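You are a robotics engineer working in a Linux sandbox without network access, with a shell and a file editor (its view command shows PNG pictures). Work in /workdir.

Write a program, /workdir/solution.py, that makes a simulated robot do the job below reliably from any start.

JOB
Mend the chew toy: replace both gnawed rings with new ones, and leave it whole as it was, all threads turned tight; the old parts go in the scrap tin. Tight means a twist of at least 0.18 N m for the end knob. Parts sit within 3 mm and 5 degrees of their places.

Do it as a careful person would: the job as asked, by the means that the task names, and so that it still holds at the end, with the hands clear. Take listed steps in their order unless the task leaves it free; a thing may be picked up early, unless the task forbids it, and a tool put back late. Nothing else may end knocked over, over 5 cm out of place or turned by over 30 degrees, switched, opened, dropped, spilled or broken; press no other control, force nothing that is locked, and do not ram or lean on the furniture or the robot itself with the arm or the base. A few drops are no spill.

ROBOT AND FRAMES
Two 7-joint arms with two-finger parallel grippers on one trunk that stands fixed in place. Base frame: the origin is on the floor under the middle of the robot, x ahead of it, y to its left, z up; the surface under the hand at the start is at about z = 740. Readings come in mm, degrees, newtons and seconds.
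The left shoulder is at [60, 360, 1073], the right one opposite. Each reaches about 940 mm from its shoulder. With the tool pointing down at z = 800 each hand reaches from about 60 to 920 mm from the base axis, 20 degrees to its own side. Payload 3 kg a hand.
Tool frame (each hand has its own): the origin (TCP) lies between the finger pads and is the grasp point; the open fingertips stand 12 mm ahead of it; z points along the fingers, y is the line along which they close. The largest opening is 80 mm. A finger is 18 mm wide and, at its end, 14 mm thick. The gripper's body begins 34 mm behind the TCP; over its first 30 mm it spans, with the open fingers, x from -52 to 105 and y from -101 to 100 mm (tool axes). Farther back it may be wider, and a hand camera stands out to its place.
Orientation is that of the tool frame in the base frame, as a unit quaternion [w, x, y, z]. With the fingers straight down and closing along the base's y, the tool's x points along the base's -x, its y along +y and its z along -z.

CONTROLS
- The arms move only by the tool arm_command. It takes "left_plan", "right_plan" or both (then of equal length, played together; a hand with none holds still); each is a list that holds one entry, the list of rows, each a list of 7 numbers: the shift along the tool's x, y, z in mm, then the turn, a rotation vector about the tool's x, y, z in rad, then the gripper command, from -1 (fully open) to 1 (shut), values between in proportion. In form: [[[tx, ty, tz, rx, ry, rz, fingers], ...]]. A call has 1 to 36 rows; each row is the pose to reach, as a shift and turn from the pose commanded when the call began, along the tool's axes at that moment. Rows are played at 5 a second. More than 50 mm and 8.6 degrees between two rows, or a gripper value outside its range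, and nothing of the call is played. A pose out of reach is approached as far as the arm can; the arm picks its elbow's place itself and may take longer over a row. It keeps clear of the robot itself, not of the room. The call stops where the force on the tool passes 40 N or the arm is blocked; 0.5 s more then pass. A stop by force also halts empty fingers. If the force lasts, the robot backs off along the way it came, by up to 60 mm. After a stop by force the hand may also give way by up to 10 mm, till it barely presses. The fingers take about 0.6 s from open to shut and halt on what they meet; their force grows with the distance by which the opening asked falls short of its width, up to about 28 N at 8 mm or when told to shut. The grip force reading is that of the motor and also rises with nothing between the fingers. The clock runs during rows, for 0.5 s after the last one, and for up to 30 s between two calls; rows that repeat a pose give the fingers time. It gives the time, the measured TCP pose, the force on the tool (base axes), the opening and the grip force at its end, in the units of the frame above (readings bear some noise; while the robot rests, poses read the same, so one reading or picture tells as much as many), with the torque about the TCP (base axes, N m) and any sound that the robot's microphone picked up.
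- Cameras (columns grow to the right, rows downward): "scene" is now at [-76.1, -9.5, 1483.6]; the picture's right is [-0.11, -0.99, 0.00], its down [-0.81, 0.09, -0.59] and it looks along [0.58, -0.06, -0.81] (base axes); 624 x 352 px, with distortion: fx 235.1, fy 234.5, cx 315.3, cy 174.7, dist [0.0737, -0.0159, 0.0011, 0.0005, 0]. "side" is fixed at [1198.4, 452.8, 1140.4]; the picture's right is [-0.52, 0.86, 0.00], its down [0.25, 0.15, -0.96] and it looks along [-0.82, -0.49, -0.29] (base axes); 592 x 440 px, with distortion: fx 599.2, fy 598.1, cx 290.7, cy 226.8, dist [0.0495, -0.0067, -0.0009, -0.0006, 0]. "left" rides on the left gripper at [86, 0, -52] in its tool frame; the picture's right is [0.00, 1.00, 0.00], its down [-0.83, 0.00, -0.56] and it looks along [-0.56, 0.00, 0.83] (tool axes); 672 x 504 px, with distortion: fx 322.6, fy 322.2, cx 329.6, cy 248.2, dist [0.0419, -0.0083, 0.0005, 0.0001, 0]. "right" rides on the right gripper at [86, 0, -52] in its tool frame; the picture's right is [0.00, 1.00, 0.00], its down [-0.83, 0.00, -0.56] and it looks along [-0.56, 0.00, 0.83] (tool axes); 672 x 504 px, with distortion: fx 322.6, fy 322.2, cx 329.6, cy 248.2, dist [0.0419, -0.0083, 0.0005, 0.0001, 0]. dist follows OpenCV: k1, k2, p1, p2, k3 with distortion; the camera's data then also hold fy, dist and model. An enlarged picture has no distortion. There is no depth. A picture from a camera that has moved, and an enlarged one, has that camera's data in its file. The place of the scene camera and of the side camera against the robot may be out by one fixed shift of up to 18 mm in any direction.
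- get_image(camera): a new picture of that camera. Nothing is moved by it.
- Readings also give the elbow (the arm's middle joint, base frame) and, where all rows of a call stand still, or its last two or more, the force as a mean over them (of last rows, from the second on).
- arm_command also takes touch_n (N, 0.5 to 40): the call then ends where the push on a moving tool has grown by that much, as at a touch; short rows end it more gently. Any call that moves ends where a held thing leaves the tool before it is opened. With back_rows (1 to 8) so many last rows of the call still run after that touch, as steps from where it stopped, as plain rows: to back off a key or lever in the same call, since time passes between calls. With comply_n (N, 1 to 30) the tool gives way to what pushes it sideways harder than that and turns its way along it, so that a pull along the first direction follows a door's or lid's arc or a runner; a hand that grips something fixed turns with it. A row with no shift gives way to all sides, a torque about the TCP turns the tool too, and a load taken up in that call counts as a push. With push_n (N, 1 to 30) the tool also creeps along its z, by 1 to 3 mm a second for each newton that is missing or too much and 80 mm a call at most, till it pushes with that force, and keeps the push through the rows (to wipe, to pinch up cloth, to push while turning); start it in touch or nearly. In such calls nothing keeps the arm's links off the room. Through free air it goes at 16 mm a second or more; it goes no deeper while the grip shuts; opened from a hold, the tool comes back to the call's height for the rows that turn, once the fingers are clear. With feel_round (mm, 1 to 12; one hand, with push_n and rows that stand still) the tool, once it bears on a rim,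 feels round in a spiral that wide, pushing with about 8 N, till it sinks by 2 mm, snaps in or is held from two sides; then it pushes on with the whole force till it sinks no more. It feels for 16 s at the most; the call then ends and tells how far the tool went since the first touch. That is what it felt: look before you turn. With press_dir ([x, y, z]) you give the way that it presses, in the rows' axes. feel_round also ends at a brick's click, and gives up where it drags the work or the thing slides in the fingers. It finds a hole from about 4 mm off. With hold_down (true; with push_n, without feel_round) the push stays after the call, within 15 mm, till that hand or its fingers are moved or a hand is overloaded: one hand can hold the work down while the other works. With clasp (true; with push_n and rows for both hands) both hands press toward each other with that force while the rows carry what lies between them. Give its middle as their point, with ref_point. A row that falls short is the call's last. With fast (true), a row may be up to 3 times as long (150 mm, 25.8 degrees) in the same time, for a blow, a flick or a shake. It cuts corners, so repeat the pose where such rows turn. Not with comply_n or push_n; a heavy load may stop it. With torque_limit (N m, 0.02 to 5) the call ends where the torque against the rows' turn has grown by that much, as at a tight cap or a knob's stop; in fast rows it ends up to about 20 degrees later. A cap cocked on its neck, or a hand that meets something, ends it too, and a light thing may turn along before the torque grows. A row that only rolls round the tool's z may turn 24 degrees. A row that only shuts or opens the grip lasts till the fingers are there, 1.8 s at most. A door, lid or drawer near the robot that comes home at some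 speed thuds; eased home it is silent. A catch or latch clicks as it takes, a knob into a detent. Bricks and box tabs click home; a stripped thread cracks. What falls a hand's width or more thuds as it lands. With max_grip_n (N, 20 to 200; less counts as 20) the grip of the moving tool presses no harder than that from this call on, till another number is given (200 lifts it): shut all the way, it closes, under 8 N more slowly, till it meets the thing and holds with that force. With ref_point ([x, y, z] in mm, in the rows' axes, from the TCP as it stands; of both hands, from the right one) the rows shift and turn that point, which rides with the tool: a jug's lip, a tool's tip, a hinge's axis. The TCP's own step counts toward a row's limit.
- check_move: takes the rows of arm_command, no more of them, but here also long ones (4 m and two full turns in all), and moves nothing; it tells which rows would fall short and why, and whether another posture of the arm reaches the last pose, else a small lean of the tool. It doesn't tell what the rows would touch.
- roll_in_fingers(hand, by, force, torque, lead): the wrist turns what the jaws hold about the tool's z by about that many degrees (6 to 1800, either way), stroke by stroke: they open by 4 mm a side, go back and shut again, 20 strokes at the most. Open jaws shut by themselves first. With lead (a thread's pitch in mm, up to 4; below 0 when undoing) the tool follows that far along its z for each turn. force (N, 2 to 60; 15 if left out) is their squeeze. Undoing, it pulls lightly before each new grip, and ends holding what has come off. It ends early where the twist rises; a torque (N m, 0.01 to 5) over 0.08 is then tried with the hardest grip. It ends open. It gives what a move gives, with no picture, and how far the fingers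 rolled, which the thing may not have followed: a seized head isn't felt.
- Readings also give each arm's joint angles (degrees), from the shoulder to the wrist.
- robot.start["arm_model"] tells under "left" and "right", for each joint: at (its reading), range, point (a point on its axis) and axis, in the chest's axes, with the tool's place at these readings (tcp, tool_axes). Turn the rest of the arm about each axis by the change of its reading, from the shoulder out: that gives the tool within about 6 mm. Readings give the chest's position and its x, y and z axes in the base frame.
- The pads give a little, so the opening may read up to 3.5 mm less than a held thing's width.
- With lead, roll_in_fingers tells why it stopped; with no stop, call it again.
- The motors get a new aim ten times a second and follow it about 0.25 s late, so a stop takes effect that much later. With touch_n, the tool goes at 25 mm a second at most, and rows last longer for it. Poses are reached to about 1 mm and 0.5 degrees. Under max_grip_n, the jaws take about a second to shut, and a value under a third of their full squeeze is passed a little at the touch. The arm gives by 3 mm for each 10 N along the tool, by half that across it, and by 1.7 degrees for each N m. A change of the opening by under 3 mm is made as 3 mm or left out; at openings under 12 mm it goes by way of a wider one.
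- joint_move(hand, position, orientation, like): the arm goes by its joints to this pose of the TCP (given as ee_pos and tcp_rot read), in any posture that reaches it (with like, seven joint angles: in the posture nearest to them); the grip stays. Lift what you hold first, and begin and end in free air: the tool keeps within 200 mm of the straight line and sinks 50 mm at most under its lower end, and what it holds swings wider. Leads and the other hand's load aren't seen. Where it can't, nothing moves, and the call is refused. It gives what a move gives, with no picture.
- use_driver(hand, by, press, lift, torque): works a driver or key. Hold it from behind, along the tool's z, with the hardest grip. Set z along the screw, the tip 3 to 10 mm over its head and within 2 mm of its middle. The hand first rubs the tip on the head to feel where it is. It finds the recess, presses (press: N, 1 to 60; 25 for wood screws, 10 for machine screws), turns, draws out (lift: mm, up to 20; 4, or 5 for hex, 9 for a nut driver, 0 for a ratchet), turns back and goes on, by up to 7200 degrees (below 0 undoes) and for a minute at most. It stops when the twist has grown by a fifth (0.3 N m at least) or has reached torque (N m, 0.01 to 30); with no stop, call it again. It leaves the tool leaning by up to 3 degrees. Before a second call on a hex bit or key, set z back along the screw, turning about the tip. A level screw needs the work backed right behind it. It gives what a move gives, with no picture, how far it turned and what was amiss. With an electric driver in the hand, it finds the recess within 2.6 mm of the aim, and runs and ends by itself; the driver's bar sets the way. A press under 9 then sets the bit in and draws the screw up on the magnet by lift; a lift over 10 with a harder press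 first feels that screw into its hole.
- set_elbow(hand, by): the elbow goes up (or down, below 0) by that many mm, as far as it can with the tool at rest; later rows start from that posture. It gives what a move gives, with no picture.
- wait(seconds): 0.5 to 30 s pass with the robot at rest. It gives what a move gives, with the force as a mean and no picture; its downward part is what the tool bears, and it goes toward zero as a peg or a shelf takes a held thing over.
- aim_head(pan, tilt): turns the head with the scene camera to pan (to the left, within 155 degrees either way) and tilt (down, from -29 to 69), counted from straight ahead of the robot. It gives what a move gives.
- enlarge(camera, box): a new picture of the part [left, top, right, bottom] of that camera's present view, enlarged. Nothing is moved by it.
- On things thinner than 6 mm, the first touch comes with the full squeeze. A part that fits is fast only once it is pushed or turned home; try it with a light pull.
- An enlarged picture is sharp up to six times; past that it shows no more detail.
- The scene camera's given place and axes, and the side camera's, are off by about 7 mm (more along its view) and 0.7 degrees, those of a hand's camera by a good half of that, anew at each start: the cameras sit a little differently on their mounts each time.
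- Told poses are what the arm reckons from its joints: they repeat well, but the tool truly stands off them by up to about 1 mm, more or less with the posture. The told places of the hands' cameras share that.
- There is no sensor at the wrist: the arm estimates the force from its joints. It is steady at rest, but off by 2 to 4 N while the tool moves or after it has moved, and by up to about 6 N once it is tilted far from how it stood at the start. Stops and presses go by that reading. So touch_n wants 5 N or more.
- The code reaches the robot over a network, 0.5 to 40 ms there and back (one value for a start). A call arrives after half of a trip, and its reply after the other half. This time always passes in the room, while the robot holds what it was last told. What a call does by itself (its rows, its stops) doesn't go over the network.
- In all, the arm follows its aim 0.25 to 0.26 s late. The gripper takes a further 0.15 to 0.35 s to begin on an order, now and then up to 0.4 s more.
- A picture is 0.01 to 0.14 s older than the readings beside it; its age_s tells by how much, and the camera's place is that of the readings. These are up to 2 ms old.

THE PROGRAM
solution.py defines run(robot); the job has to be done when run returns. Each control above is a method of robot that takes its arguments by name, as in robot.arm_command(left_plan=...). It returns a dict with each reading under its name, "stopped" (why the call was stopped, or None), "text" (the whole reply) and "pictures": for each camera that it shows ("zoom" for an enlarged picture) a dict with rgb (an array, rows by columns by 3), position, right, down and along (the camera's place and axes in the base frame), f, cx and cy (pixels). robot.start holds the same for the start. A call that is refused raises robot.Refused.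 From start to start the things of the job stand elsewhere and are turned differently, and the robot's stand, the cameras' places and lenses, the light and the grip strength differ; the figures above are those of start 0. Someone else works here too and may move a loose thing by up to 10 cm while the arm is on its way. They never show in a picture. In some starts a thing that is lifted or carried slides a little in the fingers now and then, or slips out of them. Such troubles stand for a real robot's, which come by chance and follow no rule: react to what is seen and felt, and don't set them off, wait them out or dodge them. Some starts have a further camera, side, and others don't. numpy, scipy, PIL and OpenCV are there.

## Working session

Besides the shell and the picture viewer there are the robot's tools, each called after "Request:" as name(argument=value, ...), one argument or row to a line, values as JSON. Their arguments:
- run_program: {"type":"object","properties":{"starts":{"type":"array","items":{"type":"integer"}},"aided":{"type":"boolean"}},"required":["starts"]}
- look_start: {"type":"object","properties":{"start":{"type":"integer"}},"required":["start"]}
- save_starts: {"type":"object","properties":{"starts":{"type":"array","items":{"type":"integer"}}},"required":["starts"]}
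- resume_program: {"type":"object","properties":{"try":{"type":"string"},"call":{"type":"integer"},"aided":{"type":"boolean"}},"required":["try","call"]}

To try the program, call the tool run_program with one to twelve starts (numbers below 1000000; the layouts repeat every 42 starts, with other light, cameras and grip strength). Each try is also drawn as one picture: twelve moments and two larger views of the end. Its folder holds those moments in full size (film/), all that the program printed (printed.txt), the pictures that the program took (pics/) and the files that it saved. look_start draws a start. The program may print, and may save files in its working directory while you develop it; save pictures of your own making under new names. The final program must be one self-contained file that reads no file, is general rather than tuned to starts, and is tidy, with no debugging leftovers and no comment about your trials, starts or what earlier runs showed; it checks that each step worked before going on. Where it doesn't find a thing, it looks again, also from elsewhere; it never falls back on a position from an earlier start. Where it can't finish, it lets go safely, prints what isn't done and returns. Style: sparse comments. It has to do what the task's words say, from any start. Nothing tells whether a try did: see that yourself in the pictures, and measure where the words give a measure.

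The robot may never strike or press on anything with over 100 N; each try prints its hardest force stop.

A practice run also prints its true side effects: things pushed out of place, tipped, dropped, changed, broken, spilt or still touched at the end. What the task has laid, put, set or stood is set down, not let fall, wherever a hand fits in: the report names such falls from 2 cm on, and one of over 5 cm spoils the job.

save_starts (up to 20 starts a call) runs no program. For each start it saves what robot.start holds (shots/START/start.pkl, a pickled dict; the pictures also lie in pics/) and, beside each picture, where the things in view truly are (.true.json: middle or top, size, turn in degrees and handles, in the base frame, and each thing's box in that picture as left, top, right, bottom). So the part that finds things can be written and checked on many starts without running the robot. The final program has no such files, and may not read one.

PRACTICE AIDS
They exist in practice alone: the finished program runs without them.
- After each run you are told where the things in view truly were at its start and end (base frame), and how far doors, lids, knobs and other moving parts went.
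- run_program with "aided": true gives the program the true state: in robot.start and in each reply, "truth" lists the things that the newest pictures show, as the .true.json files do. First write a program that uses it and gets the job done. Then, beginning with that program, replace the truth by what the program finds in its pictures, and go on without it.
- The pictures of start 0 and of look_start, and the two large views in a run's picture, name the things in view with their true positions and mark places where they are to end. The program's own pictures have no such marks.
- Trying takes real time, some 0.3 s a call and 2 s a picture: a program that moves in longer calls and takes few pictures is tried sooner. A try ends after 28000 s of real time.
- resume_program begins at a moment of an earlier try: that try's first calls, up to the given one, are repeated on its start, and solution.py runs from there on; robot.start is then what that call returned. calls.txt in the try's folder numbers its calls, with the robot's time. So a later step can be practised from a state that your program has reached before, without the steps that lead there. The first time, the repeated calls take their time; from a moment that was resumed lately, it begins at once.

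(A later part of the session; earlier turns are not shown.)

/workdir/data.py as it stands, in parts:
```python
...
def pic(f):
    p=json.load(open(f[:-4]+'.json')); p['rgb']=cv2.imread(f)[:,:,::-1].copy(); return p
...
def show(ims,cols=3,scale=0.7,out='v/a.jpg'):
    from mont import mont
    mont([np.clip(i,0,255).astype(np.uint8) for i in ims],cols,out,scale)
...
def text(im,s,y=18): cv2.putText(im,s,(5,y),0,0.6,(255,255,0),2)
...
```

```bash
cd /workdir; cmp solution.py runs/093_start254/solution.py && cmp solution.py /tmp/solution_092.py && echo same; for d in runs/091*; do grep 'twist -0.9' $d/log.txt | tail -1 | awk '{printf "%s ",$5}'; done; echo; ls runs/093_start250/pics | head -8; cat > /tmp/t.py <<'E'
exec(open('data.py').read())
slips,ends=[],[]
for d in sorted(glob.glob('runs/09[23]_*')):
    calls=[l.split() for l in open(d+'/calls.txt') if l[0].isdigit()]
    F=sorted([f for f in glob.glob(d+'/pics/*.png') if ('left' in f or 'right' in f) and '/000_' not in f],key=lambda f:int(os.path.basename(f).split('_')[0]))
    shots=[int(c[0]) for c in calls if c[-1]=='get_image']; W=[int(c[0]) for c in calls if c[-1]=='wait']
    print(d,len(F),len(shots),W)
    for w in W:
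        k=next(i for i,n in enumerate(shots) if n>w); im=pic(F[k])['rgb']; text(im,f'{d[-3:]} call {w}'); slips.append(im)
    im=pic(F[-1])['rgb']; text(im,d[-3:]); ends.append(im)
show(slips,4,0.5,'v/a.jpg'); show(ends,6,0.33,'v/b.jpg')
E
python3 /tmp/t.py
```

```text
same
0.61 0.7 0.46 0.55 0.64 0.67 0.59 0.67 0.56 0.65 0.64 0.62 
000_left.json
000_left.png
000_right.json
000_right.png
000_scene.json
000_scene.png
000_side.json
000_side.png
runs/092_start231 57 57 []
runs/092_start232 57 57 [248]
runs/092_start233 55 55 []
runs/092_start234 55 55 []
runs/092_start235 58 58 [171]
runs/092_start236 55 55 []
runs/092_start237 58 58 []
runs/092_start238 55 55 []
runs/092_start239 56 56 []
runs/092_start240 55 55 []
runs/092_start241 55 55 []
runs/092_start242 57 57 []
runs/093_start243 55 55 []
runs/093_start244 59 59 []
runs/093_start245 55 55 []
runs/093_start246 60 60 []
runs/093_start247 57 57 [263]
runs/093_start248 55 55 []
runs/093_start249 56 56 [388]
runs/093_start250 61 61 []
runs/093_start251 55 55 []
runs/093_start252 55 55 []
runs/093_start253 56 56 []
runs/093_start254 55 55 []
```

View /workdir/v/a.jpg

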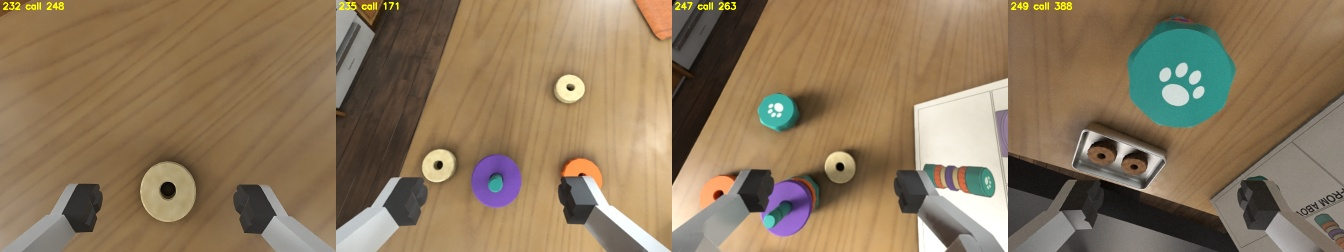

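View /workdir/v/b.jpg

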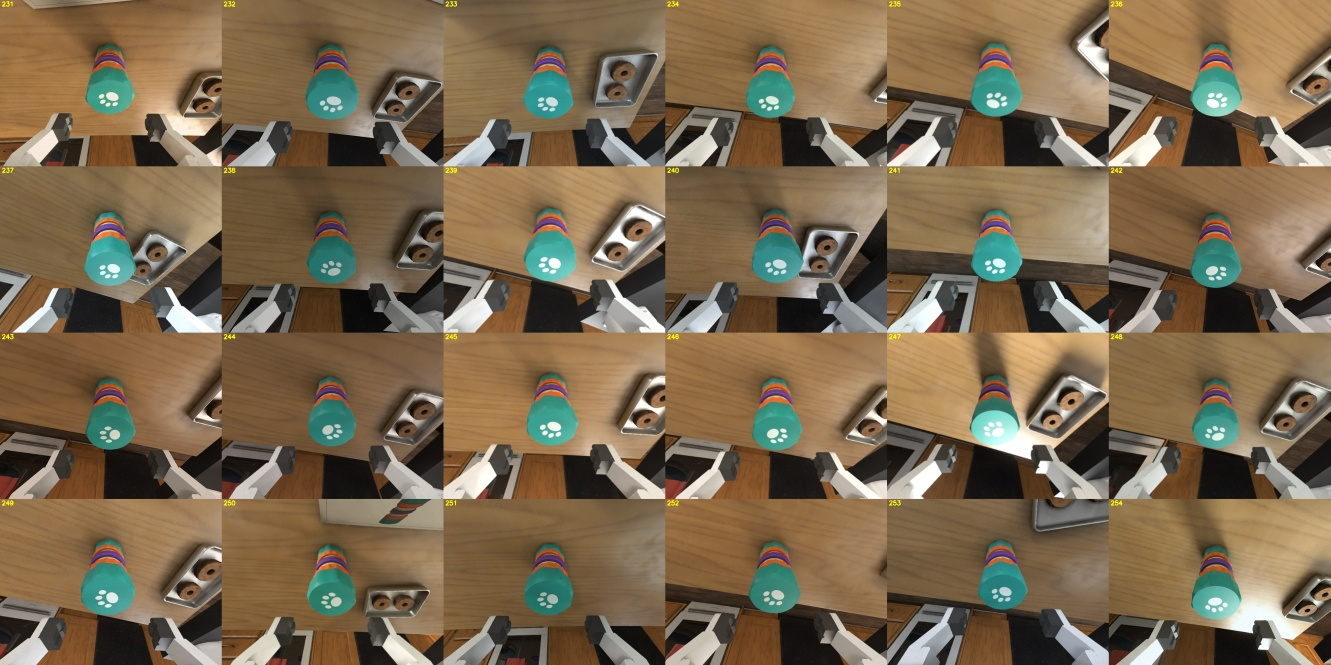

